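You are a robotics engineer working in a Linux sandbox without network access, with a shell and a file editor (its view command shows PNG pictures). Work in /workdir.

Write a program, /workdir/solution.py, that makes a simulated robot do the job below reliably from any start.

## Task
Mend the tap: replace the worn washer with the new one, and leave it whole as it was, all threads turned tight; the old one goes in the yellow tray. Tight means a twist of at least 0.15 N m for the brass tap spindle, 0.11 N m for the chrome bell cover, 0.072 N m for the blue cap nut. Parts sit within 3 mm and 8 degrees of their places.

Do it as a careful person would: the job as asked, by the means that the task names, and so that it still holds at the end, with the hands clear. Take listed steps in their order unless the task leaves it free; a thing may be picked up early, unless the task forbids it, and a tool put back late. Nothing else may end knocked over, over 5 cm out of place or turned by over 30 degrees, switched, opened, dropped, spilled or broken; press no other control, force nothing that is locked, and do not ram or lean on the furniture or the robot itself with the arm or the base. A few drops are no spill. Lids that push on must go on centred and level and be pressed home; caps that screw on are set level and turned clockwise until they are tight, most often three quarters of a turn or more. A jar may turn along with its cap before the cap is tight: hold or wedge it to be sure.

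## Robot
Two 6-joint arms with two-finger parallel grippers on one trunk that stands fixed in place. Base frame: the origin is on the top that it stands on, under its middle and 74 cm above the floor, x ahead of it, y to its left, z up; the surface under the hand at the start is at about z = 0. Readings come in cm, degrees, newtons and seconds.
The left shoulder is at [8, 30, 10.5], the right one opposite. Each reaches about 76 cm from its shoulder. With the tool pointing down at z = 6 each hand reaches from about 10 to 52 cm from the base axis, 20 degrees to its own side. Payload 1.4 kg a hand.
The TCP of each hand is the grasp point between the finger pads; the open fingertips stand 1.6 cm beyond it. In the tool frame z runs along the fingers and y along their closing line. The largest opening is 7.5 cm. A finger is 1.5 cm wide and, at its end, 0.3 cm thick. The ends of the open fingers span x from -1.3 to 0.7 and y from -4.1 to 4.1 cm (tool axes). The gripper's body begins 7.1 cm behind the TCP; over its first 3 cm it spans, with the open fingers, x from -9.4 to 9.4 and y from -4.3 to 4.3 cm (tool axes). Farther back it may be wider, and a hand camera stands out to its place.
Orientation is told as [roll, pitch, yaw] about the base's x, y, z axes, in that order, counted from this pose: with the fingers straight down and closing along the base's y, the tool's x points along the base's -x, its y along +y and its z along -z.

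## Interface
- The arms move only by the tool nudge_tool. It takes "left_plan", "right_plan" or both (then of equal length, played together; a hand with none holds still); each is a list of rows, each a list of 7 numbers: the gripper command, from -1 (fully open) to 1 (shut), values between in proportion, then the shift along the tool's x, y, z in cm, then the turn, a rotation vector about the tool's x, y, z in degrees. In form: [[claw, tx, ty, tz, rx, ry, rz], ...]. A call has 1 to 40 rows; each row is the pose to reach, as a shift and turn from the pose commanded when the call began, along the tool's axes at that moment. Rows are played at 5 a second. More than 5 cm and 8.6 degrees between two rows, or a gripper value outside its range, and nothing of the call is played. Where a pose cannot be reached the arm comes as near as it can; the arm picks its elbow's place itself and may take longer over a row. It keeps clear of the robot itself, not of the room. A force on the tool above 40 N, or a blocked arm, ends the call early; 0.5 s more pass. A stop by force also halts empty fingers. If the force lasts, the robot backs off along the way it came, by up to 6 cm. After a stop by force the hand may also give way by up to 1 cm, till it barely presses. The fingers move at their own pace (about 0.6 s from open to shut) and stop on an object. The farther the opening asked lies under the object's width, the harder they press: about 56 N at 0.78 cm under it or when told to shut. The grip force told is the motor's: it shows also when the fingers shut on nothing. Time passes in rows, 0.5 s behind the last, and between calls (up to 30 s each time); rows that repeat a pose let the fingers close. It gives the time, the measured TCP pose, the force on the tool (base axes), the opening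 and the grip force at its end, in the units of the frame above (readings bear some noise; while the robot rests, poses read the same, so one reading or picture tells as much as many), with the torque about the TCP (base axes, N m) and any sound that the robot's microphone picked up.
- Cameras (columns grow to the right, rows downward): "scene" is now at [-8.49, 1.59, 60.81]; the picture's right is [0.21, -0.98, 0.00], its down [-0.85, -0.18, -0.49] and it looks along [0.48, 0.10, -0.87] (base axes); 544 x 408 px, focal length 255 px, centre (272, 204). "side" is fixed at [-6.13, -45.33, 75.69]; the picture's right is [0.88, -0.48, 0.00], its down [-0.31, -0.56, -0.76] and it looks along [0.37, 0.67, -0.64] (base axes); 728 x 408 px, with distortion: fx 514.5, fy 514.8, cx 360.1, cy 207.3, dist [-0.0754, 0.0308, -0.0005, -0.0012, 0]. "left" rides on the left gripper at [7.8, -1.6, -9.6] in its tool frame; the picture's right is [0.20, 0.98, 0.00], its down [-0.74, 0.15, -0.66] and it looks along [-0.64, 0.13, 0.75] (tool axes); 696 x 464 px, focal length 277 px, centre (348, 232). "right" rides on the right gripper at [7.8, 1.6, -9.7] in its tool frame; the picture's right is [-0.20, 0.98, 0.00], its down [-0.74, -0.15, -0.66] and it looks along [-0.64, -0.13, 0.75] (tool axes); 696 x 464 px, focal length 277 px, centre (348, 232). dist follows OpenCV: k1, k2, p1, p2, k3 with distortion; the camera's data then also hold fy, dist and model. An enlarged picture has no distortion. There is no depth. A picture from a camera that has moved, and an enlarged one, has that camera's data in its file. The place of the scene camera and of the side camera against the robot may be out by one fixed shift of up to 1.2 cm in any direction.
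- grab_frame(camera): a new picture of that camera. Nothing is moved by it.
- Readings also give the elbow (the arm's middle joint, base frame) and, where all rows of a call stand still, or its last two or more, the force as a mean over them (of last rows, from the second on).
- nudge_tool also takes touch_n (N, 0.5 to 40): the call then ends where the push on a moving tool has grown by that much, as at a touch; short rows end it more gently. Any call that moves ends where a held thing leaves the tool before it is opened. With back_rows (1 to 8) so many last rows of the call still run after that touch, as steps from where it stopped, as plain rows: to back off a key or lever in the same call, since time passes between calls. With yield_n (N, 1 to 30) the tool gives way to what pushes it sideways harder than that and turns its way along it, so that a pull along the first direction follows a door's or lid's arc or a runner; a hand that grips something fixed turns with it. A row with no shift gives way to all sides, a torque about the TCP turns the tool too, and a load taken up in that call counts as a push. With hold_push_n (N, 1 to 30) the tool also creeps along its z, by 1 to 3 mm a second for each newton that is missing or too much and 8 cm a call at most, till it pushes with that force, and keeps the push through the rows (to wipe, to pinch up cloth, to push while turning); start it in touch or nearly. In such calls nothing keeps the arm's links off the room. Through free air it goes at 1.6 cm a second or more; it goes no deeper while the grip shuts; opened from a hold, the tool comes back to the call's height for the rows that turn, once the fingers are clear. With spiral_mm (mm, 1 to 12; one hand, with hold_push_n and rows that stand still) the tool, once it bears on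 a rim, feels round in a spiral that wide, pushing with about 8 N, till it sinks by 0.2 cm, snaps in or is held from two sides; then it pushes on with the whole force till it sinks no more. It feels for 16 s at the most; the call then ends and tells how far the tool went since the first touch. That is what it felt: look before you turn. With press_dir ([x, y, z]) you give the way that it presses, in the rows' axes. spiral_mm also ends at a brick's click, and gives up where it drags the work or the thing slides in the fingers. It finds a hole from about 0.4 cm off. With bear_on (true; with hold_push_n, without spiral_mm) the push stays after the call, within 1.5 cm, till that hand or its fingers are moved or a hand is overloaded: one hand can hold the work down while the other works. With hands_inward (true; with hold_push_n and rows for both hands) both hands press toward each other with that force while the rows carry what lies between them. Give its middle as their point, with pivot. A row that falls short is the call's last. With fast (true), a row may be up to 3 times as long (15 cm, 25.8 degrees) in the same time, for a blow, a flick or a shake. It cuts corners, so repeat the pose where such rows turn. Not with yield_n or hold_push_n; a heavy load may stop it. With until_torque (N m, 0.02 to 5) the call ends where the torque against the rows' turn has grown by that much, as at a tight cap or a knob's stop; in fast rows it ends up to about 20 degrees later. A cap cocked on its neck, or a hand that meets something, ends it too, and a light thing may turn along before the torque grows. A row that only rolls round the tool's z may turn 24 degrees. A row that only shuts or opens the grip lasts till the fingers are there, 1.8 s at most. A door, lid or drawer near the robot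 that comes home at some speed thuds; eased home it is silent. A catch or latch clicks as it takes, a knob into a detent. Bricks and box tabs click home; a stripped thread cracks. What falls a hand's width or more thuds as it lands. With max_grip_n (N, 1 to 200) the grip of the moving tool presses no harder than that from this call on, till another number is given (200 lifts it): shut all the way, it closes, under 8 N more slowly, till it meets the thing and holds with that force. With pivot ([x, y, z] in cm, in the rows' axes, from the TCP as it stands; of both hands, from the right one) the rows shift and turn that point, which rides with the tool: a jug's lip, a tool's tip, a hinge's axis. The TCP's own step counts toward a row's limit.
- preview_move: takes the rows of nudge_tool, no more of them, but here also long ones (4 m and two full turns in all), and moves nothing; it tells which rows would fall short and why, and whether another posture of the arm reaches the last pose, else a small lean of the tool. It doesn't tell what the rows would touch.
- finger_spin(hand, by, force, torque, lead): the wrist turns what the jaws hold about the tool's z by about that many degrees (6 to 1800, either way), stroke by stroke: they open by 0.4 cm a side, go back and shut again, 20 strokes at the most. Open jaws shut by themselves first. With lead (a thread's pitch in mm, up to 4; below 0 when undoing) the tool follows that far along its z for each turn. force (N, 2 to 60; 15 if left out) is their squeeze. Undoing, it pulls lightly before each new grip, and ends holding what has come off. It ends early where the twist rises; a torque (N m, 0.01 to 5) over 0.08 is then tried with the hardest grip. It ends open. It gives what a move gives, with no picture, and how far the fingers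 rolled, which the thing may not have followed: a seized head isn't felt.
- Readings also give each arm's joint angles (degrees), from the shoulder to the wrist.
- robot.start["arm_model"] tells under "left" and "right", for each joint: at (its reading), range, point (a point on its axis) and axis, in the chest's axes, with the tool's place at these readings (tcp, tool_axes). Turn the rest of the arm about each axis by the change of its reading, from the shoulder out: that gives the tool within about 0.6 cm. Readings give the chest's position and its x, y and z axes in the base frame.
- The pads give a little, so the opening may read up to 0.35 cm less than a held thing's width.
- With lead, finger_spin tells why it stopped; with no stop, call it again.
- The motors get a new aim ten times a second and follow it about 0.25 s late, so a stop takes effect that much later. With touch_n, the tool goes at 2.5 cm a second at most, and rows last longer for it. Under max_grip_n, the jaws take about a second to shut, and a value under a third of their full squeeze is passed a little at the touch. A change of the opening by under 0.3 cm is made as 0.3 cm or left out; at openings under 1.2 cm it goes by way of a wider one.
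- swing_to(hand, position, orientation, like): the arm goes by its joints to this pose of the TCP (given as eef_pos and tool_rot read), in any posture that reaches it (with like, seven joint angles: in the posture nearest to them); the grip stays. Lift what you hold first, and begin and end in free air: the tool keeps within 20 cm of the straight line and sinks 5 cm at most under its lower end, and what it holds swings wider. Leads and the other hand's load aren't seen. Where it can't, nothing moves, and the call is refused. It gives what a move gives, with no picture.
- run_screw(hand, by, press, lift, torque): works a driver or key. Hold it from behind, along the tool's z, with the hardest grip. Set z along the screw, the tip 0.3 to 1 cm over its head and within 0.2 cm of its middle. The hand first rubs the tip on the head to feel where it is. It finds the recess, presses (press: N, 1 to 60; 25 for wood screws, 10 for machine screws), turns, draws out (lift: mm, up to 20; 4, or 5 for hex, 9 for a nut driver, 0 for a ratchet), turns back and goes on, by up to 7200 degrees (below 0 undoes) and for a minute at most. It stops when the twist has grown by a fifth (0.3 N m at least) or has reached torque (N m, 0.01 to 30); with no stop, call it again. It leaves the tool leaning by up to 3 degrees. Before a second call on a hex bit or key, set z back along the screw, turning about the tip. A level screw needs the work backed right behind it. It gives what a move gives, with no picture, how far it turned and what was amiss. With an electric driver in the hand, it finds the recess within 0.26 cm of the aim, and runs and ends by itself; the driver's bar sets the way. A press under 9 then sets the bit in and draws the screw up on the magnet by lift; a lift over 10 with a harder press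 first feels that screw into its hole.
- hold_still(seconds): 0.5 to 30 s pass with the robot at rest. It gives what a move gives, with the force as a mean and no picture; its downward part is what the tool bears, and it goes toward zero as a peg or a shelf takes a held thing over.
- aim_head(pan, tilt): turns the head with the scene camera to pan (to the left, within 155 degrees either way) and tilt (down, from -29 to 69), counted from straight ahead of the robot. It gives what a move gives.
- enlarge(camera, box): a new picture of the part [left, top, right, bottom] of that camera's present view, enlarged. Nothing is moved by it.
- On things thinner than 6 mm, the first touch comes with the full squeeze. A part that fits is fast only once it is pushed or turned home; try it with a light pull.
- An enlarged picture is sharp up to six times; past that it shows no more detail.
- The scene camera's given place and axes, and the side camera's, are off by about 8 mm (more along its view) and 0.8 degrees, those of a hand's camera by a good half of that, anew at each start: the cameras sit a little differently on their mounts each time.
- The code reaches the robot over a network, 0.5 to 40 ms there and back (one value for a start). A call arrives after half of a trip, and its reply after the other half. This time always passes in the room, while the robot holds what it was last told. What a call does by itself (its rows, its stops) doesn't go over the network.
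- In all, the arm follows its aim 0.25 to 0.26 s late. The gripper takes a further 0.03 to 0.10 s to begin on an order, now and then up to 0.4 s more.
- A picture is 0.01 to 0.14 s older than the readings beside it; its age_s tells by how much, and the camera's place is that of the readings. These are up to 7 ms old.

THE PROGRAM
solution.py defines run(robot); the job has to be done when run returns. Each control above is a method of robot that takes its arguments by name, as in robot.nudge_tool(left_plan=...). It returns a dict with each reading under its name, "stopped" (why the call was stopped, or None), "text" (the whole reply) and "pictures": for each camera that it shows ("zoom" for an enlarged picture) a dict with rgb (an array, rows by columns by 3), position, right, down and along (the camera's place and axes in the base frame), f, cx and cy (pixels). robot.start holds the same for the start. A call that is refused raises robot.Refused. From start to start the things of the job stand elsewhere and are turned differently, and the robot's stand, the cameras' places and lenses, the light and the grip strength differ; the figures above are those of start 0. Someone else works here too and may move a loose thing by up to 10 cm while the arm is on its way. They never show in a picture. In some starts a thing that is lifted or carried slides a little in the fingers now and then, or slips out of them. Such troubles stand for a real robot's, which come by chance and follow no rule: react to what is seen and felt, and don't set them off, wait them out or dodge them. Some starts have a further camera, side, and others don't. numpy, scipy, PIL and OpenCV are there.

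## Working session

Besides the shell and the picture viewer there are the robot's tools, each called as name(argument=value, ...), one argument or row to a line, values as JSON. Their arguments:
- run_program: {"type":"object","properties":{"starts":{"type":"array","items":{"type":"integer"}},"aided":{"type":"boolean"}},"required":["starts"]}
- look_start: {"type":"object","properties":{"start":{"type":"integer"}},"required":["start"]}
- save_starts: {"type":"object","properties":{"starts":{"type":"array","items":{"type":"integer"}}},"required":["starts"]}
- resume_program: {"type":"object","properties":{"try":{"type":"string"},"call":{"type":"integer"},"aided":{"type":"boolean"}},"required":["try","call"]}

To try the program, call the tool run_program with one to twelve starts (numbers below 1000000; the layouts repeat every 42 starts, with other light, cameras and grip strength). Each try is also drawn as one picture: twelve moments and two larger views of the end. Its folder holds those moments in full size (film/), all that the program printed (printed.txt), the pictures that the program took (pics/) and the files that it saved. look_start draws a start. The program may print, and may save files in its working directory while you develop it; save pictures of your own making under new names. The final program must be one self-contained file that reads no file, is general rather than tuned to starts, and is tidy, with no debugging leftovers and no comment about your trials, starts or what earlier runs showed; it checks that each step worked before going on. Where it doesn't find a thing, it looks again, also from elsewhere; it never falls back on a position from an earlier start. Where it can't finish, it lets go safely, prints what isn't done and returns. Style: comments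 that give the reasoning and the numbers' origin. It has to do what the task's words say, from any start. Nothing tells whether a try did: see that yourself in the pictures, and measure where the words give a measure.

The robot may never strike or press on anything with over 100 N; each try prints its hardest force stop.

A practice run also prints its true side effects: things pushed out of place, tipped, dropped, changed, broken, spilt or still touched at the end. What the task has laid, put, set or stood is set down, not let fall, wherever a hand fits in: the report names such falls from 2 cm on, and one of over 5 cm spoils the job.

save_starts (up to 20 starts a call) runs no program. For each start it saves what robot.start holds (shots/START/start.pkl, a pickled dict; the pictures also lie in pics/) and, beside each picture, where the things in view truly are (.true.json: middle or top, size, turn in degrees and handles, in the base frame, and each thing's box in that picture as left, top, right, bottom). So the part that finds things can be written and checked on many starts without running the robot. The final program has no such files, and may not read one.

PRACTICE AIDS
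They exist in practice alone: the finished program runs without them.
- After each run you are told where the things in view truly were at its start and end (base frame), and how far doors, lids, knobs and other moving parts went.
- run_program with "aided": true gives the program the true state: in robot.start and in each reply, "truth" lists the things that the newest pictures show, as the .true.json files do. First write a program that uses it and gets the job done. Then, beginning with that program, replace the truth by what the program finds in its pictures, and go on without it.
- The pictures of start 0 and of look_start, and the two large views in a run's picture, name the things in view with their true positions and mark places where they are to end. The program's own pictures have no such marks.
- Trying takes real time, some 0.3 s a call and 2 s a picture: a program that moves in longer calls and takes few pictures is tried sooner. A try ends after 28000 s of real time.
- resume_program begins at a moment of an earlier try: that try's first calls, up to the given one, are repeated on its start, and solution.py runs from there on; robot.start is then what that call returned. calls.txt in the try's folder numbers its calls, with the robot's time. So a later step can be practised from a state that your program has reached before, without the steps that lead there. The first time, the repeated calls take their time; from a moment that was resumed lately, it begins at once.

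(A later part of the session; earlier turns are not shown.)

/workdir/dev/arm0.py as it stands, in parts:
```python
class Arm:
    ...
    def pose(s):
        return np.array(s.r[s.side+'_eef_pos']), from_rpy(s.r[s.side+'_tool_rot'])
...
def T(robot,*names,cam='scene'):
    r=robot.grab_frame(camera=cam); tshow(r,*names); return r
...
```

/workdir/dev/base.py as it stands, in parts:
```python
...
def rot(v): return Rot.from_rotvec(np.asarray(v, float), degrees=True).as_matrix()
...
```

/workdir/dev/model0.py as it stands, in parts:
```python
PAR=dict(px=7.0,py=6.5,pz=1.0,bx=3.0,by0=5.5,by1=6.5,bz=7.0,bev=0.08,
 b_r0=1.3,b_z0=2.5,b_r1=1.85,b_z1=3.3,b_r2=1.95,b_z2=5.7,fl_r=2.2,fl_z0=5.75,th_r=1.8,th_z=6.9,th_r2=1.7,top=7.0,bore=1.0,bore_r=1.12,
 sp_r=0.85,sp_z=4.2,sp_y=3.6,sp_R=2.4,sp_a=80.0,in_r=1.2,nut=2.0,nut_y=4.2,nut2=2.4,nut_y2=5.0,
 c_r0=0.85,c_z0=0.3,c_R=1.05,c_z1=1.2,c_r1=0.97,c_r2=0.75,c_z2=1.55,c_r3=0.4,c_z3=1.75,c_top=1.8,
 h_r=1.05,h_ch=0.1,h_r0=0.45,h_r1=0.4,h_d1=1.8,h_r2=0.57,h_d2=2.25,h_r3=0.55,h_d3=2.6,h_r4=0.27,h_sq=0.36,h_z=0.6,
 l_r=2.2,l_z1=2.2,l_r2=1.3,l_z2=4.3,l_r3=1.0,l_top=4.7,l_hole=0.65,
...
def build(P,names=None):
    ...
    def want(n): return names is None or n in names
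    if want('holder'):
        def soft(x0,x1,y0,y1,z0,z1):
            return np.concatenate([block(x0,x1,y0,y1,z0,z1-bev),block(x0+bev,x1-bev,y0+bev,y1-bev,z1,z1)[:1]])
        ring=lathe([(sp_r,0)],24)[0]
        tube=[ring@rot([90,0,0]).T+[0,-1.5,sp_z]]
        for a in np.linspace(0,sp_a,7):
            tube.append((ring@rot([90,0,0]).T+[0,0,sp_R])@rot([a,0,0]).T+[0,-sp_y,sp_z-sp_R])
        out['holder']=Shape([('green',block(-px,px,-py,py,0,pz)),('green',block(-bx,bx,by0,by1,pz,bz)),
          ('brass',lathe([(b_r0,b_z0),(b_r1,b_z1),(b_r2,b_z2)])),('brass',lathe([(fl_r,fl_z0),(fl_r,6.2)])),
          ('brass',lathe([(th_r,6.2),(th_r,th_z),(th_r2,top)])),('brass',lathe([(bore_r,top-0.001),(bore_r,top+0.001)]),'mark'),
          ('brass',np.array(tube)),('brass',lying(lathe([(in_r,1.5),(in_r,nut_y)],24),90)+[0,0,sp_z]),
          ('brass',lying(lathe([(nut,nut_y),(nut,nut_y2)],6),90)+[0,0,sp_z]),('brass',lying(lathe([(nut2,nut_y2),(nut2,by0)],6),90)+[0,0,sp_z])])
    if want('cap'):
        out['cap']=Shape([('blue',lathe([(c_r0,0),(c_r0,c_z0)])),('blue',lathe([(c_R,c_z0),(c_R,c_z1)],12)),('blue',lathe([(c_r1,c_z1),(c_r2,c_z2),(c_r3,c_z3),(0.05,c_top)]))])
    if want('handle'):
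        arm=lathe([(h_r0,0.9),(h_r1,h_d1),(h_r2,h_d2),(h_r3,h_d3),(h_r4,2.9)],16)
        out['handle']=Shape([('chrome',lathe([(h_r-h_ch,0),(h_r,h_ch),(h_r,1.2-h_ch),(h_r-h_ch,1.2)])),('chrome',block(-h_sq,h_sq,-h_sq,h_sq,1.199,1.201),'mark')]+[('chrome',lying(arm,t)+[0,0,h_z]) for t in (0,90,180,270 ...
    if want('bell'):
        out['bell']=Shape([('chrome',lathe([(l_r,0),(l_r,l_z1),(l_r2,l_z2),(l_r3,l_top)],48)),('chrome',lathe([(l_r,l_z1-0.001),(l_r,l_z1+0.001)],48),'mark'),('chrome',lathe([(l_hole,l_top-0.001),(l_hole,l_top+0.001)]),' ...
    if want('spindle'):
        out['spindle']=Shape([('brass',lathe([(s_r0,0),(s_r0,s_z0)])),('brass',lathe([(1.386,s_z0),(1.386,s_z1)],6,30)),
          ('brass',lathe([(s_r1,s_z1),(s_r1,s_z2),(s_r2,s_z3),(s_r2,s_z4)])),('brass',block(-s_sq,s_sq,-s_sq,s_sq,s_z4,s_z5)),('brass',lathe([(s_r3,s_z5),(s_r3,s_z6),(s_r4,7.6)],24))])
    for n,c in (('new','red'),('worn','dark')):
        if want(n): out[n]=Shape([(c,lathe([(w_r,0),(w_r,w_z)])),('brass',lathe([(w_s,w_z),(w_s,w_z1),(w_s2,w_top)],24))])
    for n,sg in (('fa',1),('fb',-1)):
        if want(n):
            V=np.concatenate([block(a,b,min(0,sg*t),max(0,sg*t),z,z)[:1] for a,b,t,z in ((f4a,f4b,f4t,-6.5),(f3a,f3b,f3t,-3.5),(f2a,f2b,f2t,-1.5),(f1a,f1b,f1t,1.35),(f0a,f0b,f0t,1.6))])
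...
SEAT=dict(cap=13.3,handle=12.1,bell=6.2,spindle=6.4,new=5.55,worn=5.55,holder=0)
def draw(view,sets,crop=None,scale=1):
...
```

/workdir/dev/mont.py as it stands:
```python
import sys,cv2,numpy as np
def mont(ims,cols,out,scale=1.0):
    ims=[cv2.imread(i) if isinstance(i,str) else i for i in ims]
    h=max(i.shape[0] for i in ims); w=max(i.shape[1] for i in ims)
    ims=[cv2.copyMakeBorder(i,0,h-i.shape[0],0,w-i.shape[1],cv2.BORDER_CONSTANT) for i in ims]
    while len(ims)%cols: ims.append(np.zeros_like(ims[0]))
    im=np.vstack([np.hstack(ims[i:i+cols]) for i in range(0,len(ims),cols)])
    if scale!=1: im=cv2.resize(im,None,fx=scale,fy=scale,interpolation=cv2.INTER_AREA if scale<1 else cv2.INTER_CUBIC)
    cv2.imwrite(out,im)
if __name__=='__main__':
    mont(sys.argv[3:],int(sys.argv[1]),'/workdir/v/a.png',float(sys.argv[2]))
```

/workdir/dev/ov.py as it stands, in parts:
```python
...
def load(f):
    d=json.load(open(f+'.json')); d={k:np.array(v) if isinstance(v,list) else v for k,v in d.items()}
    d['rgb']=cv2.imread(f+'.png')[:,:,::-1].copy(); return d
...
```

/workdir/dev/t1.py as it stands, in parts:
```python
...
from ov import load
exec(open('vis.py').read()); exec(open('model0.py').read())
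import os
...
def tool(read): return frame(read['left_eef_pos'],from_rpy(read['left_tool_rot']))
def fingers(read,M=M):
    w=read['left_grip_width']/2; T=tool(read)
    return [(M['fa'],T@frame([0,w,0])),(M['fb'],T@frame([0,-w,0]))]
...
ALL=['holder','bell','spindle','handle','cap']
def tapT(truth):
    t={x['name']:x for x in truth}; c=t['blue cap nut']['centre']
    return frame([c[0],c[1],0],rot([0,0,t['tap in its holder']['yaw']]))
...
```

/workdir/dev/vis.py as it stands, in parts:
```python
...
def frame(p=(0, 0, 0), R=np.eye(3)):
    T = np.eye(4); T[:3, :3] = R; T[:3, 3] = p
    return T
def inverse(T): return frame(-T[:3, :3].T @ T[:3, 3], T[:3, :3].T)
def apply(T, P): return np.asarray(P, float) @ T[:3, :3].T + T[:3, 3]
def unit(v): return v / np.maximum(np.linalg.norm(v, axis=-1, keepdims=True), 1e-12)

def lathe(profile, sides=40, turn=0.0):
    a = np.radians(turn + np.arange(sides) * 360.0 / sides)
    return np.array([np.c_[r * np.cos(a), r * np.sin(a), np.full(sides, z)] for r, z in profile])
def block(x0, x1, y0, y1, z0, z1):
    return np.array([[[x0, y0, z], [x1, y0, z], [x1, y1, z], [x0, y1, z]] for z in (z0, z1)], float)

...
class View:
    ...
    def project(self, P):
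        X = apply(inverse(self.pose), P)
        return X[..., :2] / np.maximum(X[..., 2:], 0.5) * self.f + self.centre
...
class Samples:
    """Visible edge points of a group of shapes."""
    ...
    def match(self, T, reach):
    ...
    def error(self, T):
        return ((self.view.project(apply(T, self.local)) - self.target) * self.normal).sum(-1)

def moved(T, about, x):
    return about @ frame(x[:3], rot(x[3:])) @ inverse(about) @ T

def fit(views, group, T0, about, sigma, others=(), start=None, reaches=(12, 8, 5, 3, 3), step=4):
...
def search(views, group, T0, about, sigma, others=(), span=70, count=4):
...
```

View /workdir/v/a.png

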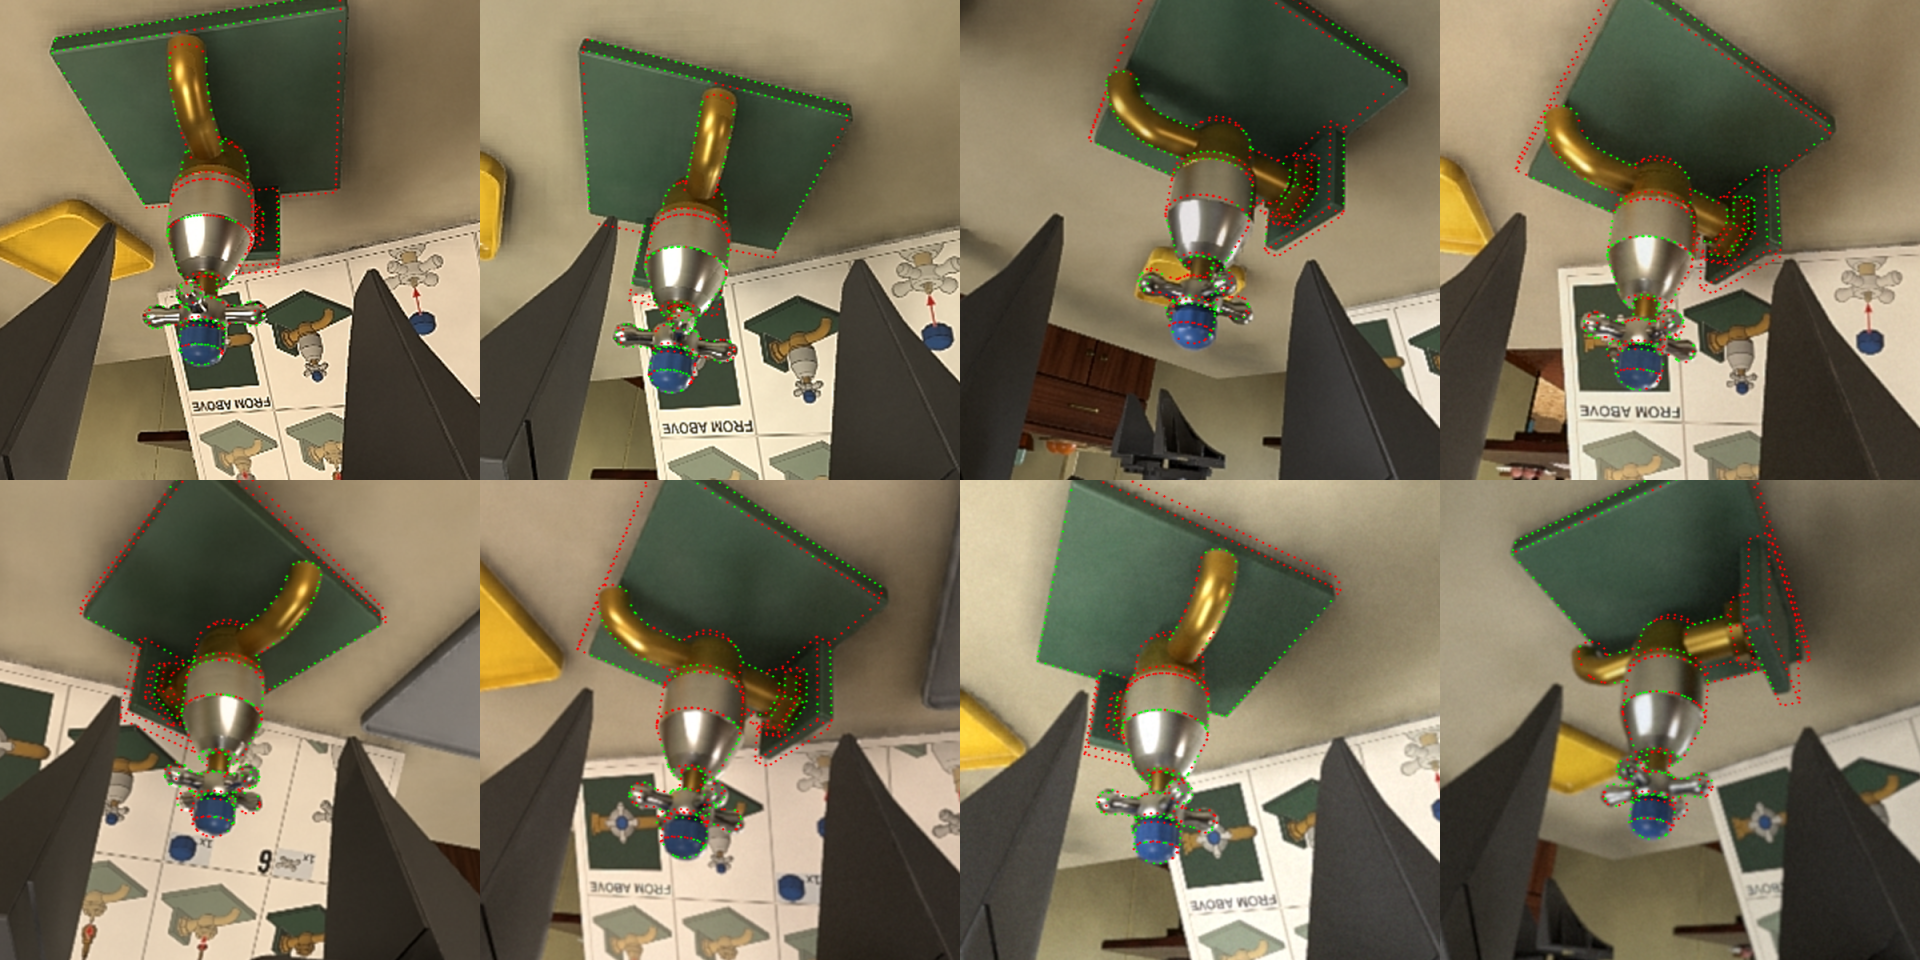

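```bash
cd /workdir/dev && cat > bundle.py <<'E'
from t1 import *
def pts(M,spec,ident):
    out=np.zeros((len(ident),3))
    for n,(name,local) in enumerate(spec):
        m=ident[:,2]==n; i=ident[m,0].astype(int); s=M[name]
        out[m]=apply(local,s.a[i]+(s.b[i]-s.a[i])*ident[m,1:2])
    return out
def bundle(obs,keys,P,reaches,psig=0.3,owner=None):
    """obs: dicts views, spec [(name,local)], T0, about, sigma, x, others"""
    names={n for o in obs for n,_ in o['spec']}
    P0=dict(P)
    for reach in reaches:
        M=build(P,names)
        Ms=[]
        for k in keys:
            Q=dict(P); Q[k]+=0.01; Ms.append(build(Q,names))
        H=np.zeros((len(keys),)*2); b=np.zeros(len(keys)); qs=[]
        for o in obs:
            g=[(M[n],l) for n,l in o['spec']]
            T,o['x'],q,_=fit(o['views'],g,o['T0'],o['about'],o['sigma'],o['others'],o['x'],(reach,))
            qs.append(q); o['q']=q
            Js,Ks,es,ws=[],[],[],[]
            o['sets']=[]; o['T']=T
            for v in o['views']:
                s=Samples(v,g,T,o['others'],3)
                if len(s.local)<6: continue
                s.match(T,reach); e=s.error(T); o['sets'].append(s)
                Js.append(np.stack([(s.error(moved(o['T0'],o['about'],o['x']+d))-e)/0.01 for d in 0.01*np.eye(6)],1))
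                Ks.append(np.stack([(((v.project(apply(T,pts(m,o['spec'],s.ident)))-s.target)*s.normal).sum(1)-e)/0.01 for m in Ms],1))
                sc=0.3*reach
                es.append(e); ws.append(s.weight/(1+(e/sc)**2)**2/(2*sc)**2)
            if not Js: continue
            J,K,e,w=map(np.concatenate,(Js,Ks,es,ws))
            sg=np.array(o['sigma'],float)
            A=J.T@(J*w[:,None])+np.diag(sg**-2); B=J.T@(K*w[:,None]); gx=J.T@(w*e)+o['x']/sg**2
            H+=K.T@(K*w[:,None])-B.T@np.linalg.solve(A,B); b+=K.T@(w*e)-B.T@np.linalg.solve(A,gx)
        H+=np.eye(len(keys))/psig**2; b+=np.array([P[k]-P0[k] for k in keys])/psig**2
        d=-np.linalg.solve(H,b)*1.3
        for k,v in zip(keys,d): P[k]=float(P[k]+np.clip(v,-.2,.2))
        print('reach',reach,'q',np.mean(qs).round(3),'maxd',keys[np.argmax(abs(d))],abs(d).max().round(3),flush=True)
    sd=np.sqrt(np.diag(np.linalg.inv(H)))
    print(' '.join(f'{k}={P[k]:.2f}({s:.2f})' for k,s in zip(keys,sd)))
    return P
def spec(names): return [(n,frame([0,0,SEAT[n]])) for n in names]
def tapobs():
    x0=pickle.load(open('x0.pkl','rb')); obs=[]
    for s in (1,4,9,11,13,16,26,34):
        log,truth,_=pickle.load(open(f'../runs/012_start{s}/log.pkl','rb'))
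        for i in (3,4,6,8,9):
            e=log[i]
            obs.append(dict(key=(s,i),views=[View(p) for p in e['pics']],spec=spec(ALL),T0=tapT(truth),about=tool(e['read']),sigma=[.8,.8,.8,4,4,4],x=x0[s,i],others=fingers(e['read'])))
    return obs
def savex(obs):
    x0=pickle.load(open('x0.pkl','rb'))
    for o in obs: x0[o['key']]=o['x']
    pickle.dump(x0,open('x0.pkl','wb'))
if __name__=='__main__':
    obs=tapobs(); P=dict(PAR); P.update(py=6.1,by0=5.1,by1=6.1,bz=7.1,nut_y=3.8,nut_y2=4.6)
    keys='py pz bx by0 by1 bz b_r0 b_z0 b_r1 b_z1 b_r2 fl_z0 sp_r sp_z sp_y sp_R in_r nut nut_y nut2 nut_y2 c_r0 c_z0 c_R c_z1 c_r1 c_r2 c_r3 h_r h_r0 h_r1 h_r2 h_r3 h_r4 l_z1 l_r2 l_r3 s_r2'.split()
    P=bundle(obs,keys,P,(10,10,8,8,6,5,4,4))
    json.dump(P,open('par.json','w')); savex(obs)
    ims=[draw(o['views'][0],[(z,o['T']) for z in o['sets']],scale=2)[0:600,400:1000] for o in obs if o['key'][1]==9]
    mont(ims,4,'../v/a.png',0.8)
E
time python3 bundle.py
```

```text
reach 10 q 0.304 maxd sp_y 0.205
reach 10 q 0.372 maxd bz 0.208
reach 8 q 0.434 maxd bz 0.129
reach 8 q 0.472 maxd bz 0.058
reach 6 q 0.496 maxd sp_y 0.029
reach 5 q 0.513 maxd nut_y 0.027
reach 4 q 0.522 maxd sp_y 0.018
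reach 4 q 0.519 maxd c_r0 0.099
py=6.17(0.01) pz=1.18(0.02) bx=2.95(0.01) by0=5.27(0.01) by1=6.17(0.01) bz=6.49(0.02) b_r0=1.25(0.16) b_z0=2.67(0.21) b_r1=1.67(0.06) b_z1=3.44(0.16) b_r2=1.99(0.12) fl_z0=5.56(0.05) sp_r=0.83(0.01) sp_z=4.18(0.02) sp_y=4.13(0.04) sp_R=2.11(0.04) in_r=1.04(0.01) nut=1.94(0.03) nut_y=3.95(0.02) nut2=2.06(0.01) nut_y2=4.82(0.02) c_r0=0.90(0.16) c_z0=-0.00(0.00) c_R=1.02(0.00) c_z1=1.16(0.01) c_r1=1.03(0.00) c_r2=0.77(0.01) c_r3=0.46(0.02) h_r=1.12(0.00) h_r0=0.44(0.01) h_r1=0.38(0.01) h_r2=0.55(0.01) h_r3=0.55(0.01) h_r4=0.32(0.01) l_z1=2.29(0.01) l_r2=1.42(0.01) l_r3=1.06(0.01) s_r2=0.56(0.01)
real	0m22.962s
user	0m41.926s
sys	0m0.399s
```

View /workdir/v/a.png

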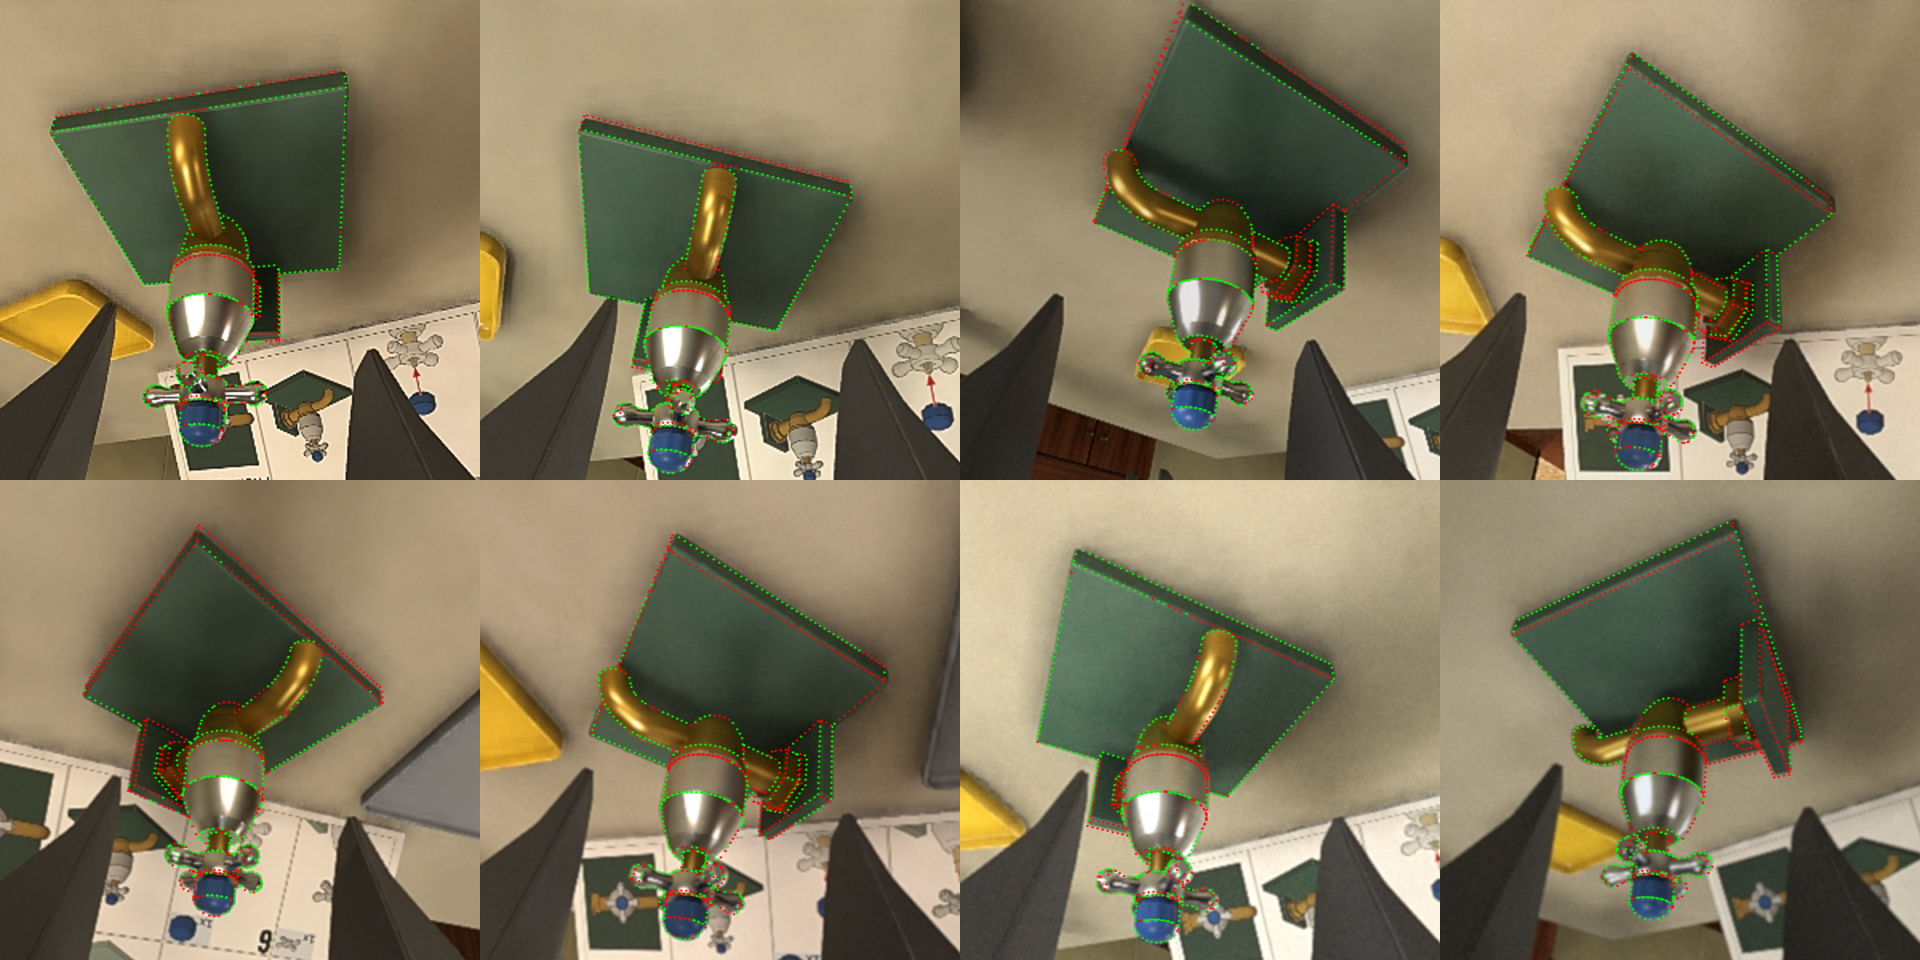

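```bash
cd /workdir && for r in 005 006 007 008 009 010 011; do echo $r: $(ls runs/${r}_start7/pics | grep png | grep -v scene | sed 's/.png//' | tr '\n' ' '); done
```

```text
005: 000_left 000_right 000_side 003_left 005_left 048_left 051_left 054_left
006: 000_left 000_right 000_side 002_right 003_zoom 004_zoom 010_zoom 013_left 014_zoom 029_zoom 032_zoom 035_zoom 038_zoom 041_zoom
007: 000_left 000_right 000_side 002_right 011_left 020_left 029_left 038_left 047_left 056_left 065_left 074_left 083_left 091_left 100_left 108_left 116_left 125_left 129_zoom 133_zoom 134_left
008: 000_left 000_right 000_side 002_right 129_zoom 130_left 139_left 142_left 144_left 145_zoom 154_left 155_zoom 227_left 229_left 230_zoom 238_left
009: 248_left 249_right 250_zoom 251_zoom 299_left 301_left 302_zoom
010: 249_left 250_right 283_left 284_zoom 285_zoom 292_left 294_left 295_zoom 300_left 301_zoom 302_zoom 309_left
011: 249_left 250_right 284_left 285_zoom 286_zoom 293_left 295_left 296_zoom 301_left 302_zoom 303_zoom 310_left 311_zoom 314_left 315_zoom 318_left 319_zoom 325_left 327_left 330_zoom 331_zoom 333_left 336_left
```

```bash
cd /workdir && python3 dev/mont.py 3 0.85 runs/006_start7/pics/003_zoom.png runs/006_start7/pics/004_zoom.png runs/008_start7/pics/129_zoom.png runs/008_start7/pics/145_zoom.png runs/008_start7/pics/155_zoom.png runs/008_start7/pics/230_zoom.png runs/009_start7/pics/250_zoom.png runs/009_start7/pics/251_zoom.png runs/011_start7/pics/286_zoom.png
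```

```text
(no output)
```

View /workdir/v/a.png

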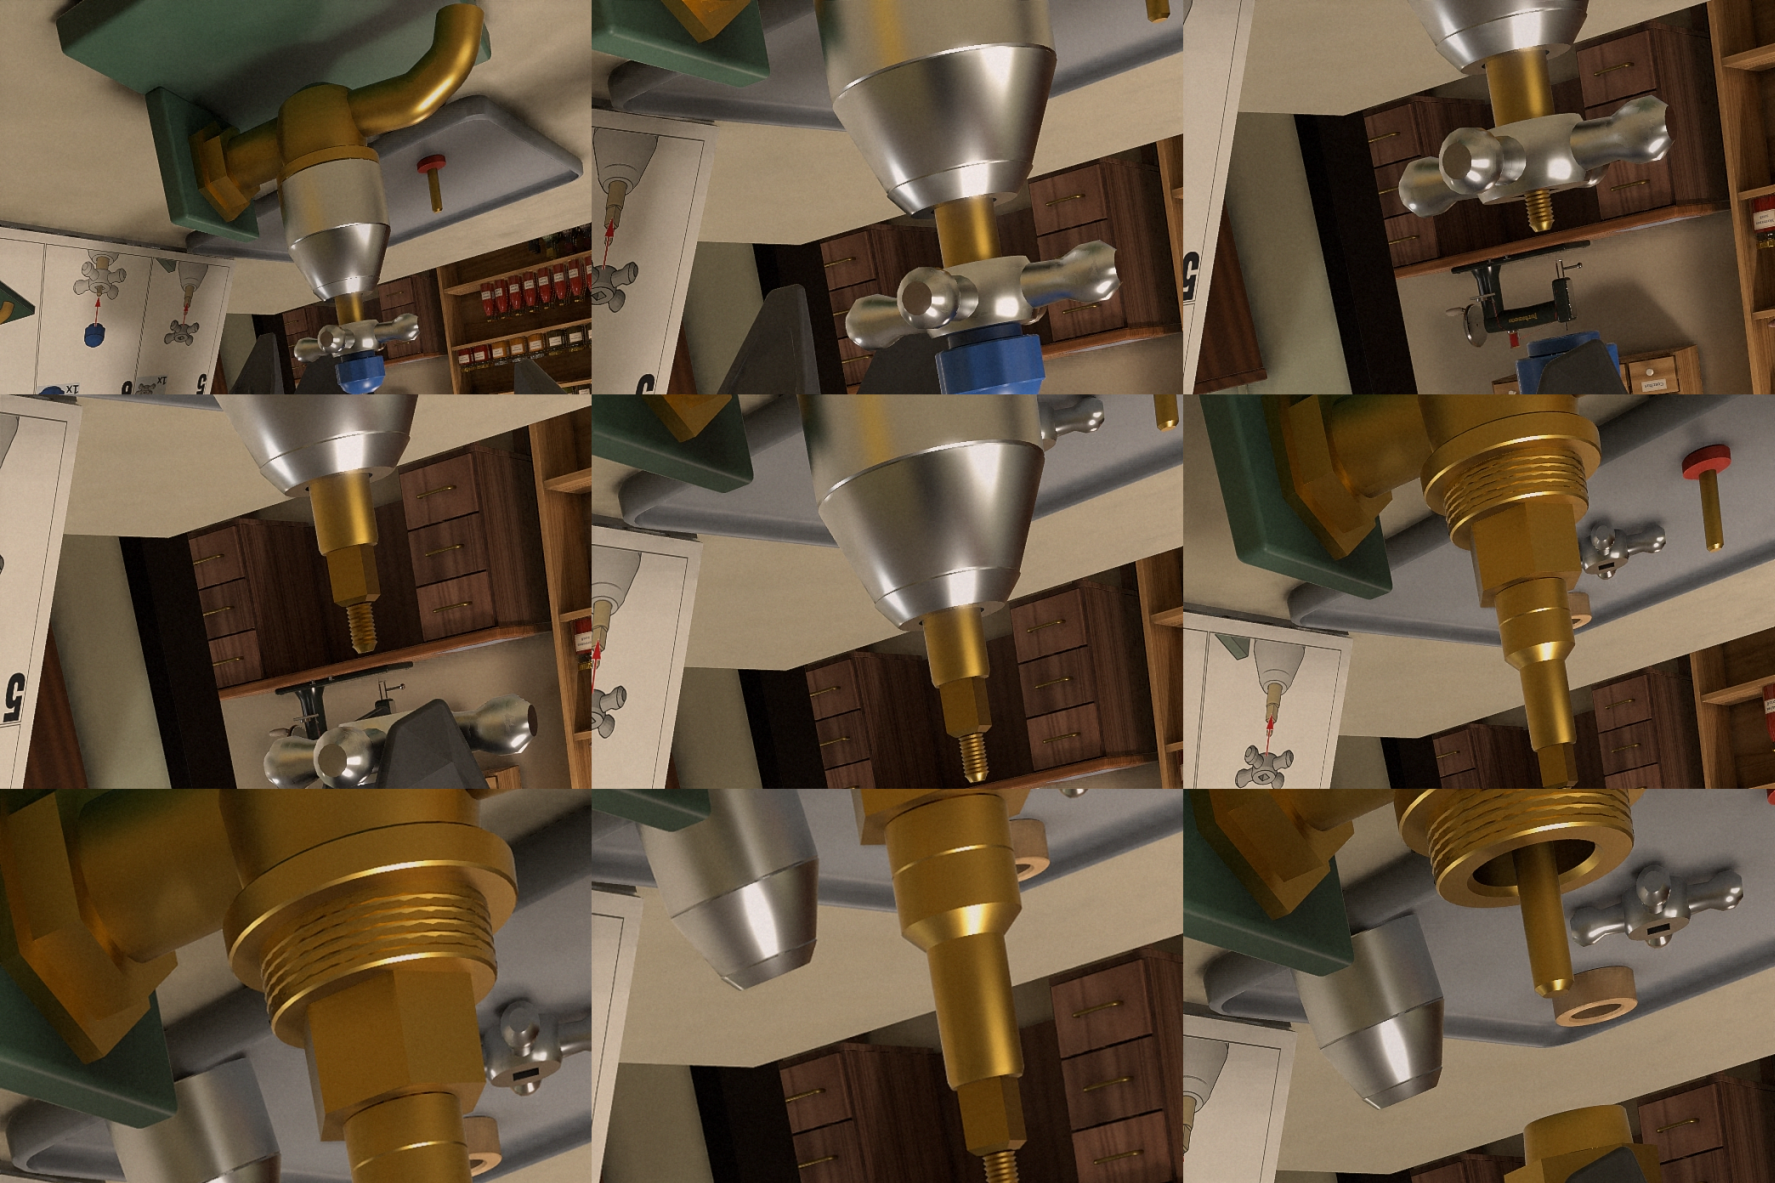

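```bash
cd /workdir/dev && python3 - <<'E'
import re
s=open('model0.py').read()
s=s.replace("PAR=dict(px=7.0,","PAR=dict(py0=6.2,pz0=0.0,l_rb=2.2,l_z0=0.0,px=7.0,")
s=s.replace("block(-px,px,-py,py,0,pz)","block(-px,px,-py0,py,pz0,pz)")
s=s.replace("lathe([(l_r,0),(l_r,l_z1),(l_r2,l_z2),(l_r3,l_top)],48)),('chrome',lathe([(l_r,l_z1-0.001),(l_r,l_z1+0.001)],48),'mark')","lathe([(l_r,l_z0),(l_rb,l_z1),(l_r2,l_z2),(l_r3,l_top)],48)),('chrome',lathe([(l_rb,l_z1-0.001),(l_rb,l_z1+0.001)],48),'mark')")
open('model0.py','w').write(s)
E
cat > b2.py <<'E'
from bundle import *
HE=None
def toolof(d,side):
    p,r,a={'left':([7.8,-1.6,-9.6],[0.20,0.98,0],[-0.64,0.13,0.75]),'right':([7.8,1.6,-9.7],[-0.2,0.98,0],[-0.64,-0.13,0.75])}[side]
    r=unit(np.array(r)); a=np.array(a); a=unit(a-r*(a@r)); C=frame(p,np.array([r,np.cross(a,r),a]).T)
    return View(d).pose@inverse(C)
def closeobs():
    obs=[]; T0=frame([28.8,16.3,0],rot([0,0,-95]))
    for run,pics,names in (('006',['002_right','003_zoom','004_zoom'],ALL),('008',['002_right','129_zoom'],ALL[:4]),('008',['002_right','145_zoom','155_zoom'],ALL[:3]),
        ('009',['249_right','250_zoom','251_zoom'],['holder','spindle']),('011',['250_right','286_zoom'],['holder','worn']),('011',['249_left'],['holder','spindle']),
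        ('011',['295_left','296_zoom'],['holder','worn']),('011',['314_left','315_zoom'],['holder']),('011',['336_left'],['holder','new']),('006',['013_left','014_zoom'],ALL)):
        ds=[load(f'../runs/{run}_start7/pics/{p}') for p in pics]
        o=dict(key=(run,pics[-1]),views=[View(d) for d in ds],spec=spec(names),T0=T0,about=toolof(ds[0],pics[0].split('_')[1]),sigma=[.8,.8,.8,4,4,4],others=[])
        o['x']=search(o['views'][:1],[(M[n],l) for n,l in o['spec']],T0,o['about'],o['sigma'])[1]
        o['x']=fit(o['views'],[(M[n],l) for n,l in o['spec']],T0,o['about'],o['sigma'],(),o['x'],(16,12,8))[1]
        obs.append(o)
    return obs
if __name__=='__main__':
    P=dict(PAR); P.update(c_z0=0.3,c_r0=0.85,pz=1.0,py0=6.1)
    co=closeobs(); obs=tapobs()+co
    keys='px py py0 pz pz0 bx by0 by1 bz b_r0 b_z0 b_r1 b_z1 b_r2 fl_r fl_z0 th_r th_z th_r2 top bore_r sp_r sp_z sp_y sp_R in_r nut nut_y nut2 nut_y2 c_r0 c_R c_z1 c_r1 c_r2 c_r3 h_r h_r0 h_r1 h_r2 h_r3 h_r4 l_r l_rb l_z1 l_r2 l_z2 l_r3 s_z1 s_r1 s_z2 s_r2 s_z3 s_z4 s_sq s_z5 s_r3 w_s w_z1'.split()
    P=bundle(obs,keys,P,(12,12,10,10,8,8,6,5,4,4,4,4),psig=0.15)
    json.dump(P,open('par.json','w')); savex(obs[:-len(co)])
    ims=[draw(v,[(z,o['T']) for z in o['sets']]) for o in co for v in (o['views'][1:] or o['views'])]
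    mont(ims[:12],3,'../v/a.png',0.9)
E
time python3 b2.py
```

```text
reach 12 q 0.409 maxd pz0 0.25
reach 12 q 0.461 maxd nut_y 0.067
reach 10 q 0.511 maxd nut_y 0.063
reach 10 q 0.521 maxd nut_y 0.042
reach 8 q 0.548 maxd nut_y 0.023
reach 8 q 0.554 maxd nut 0.016
reach 6 q 0.577 maxd pz0 0.015
reach 5 q 0.588 maxd sp_R 0.011
reach 4 q 0.599 maxd s_z3 0.026
reach 4 q 0.6 maxd s_z3 0.014
reach 4 q 0.602 maxd s_z3 0.013
reach 4 q 0.602 maxd s_z2 0.01
px=6.97(0.01) py=6.44(0.02) py0=5.98(0.01) pz=1.26(0.03) pz0=0.32(0.04) bx=2.95(0.01) by0=5.34(0.01) by1=6.22(0.01) bz=6.51(0.02) b_r0=1.18(0.09) b_z0=2.77(0.12) b_r1=1.62(0.04) b_z1=3.47(0.10) b_r2=1.96(0.06) fl_r=2.14(0.00) fl_z0=5.67(0.03) th_r=1.81(0.01) th_z=6.89(0.01) th_r2=1.72(0.01) top=7.00(0.02) bore_r=1.12(0.01) sp_r=0.82(0.01) sp_z=4.22(0.02) sp_y=4.11(0.03) sp_R=1.97(0.03) in_r=1.02(0.01) nut=2.09(0.01) nut_y=4.27(0.02) nut2=2.01(0.01) nut_y2=4.89(0.02) c_r0=1.01(0.00) c_R=1.03(0.00) c_z1=1.14(0.01) c_r1=1.03(0.00) c_r2=0.74(0.01) c_r3=0.42(0.02) h_r=1.13(0.00) h_r0=0.44(0.01) h_r1=0.38(0.00) h_r2=0.56(0.00) h_r3=0.55(0.00) h_r4=0.31(0.01) l_r=2.20(0.01) l_rb=2.22(0.00) l_z1=2.38(0.01) l_r2=1.42(0.02) l_z2=4.30(0.04) l_r3=1.05(0.01) s_z1=2.16(0.01) s_r1=0.86(0.01) s_z2=3.33(0.10) s_r2=0.56(0.00) s_z3=3.76(0.12) s_z4=5.71(0.02) s_sq=0.36(0.00) s_z5=6.71(0.02) s_r3=0.20(0.01) w_s=0.34(0.01) w_z1=3.35(0.03)
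real	0m50.642s
user	1m30.187s
sys	0m0.569s
```

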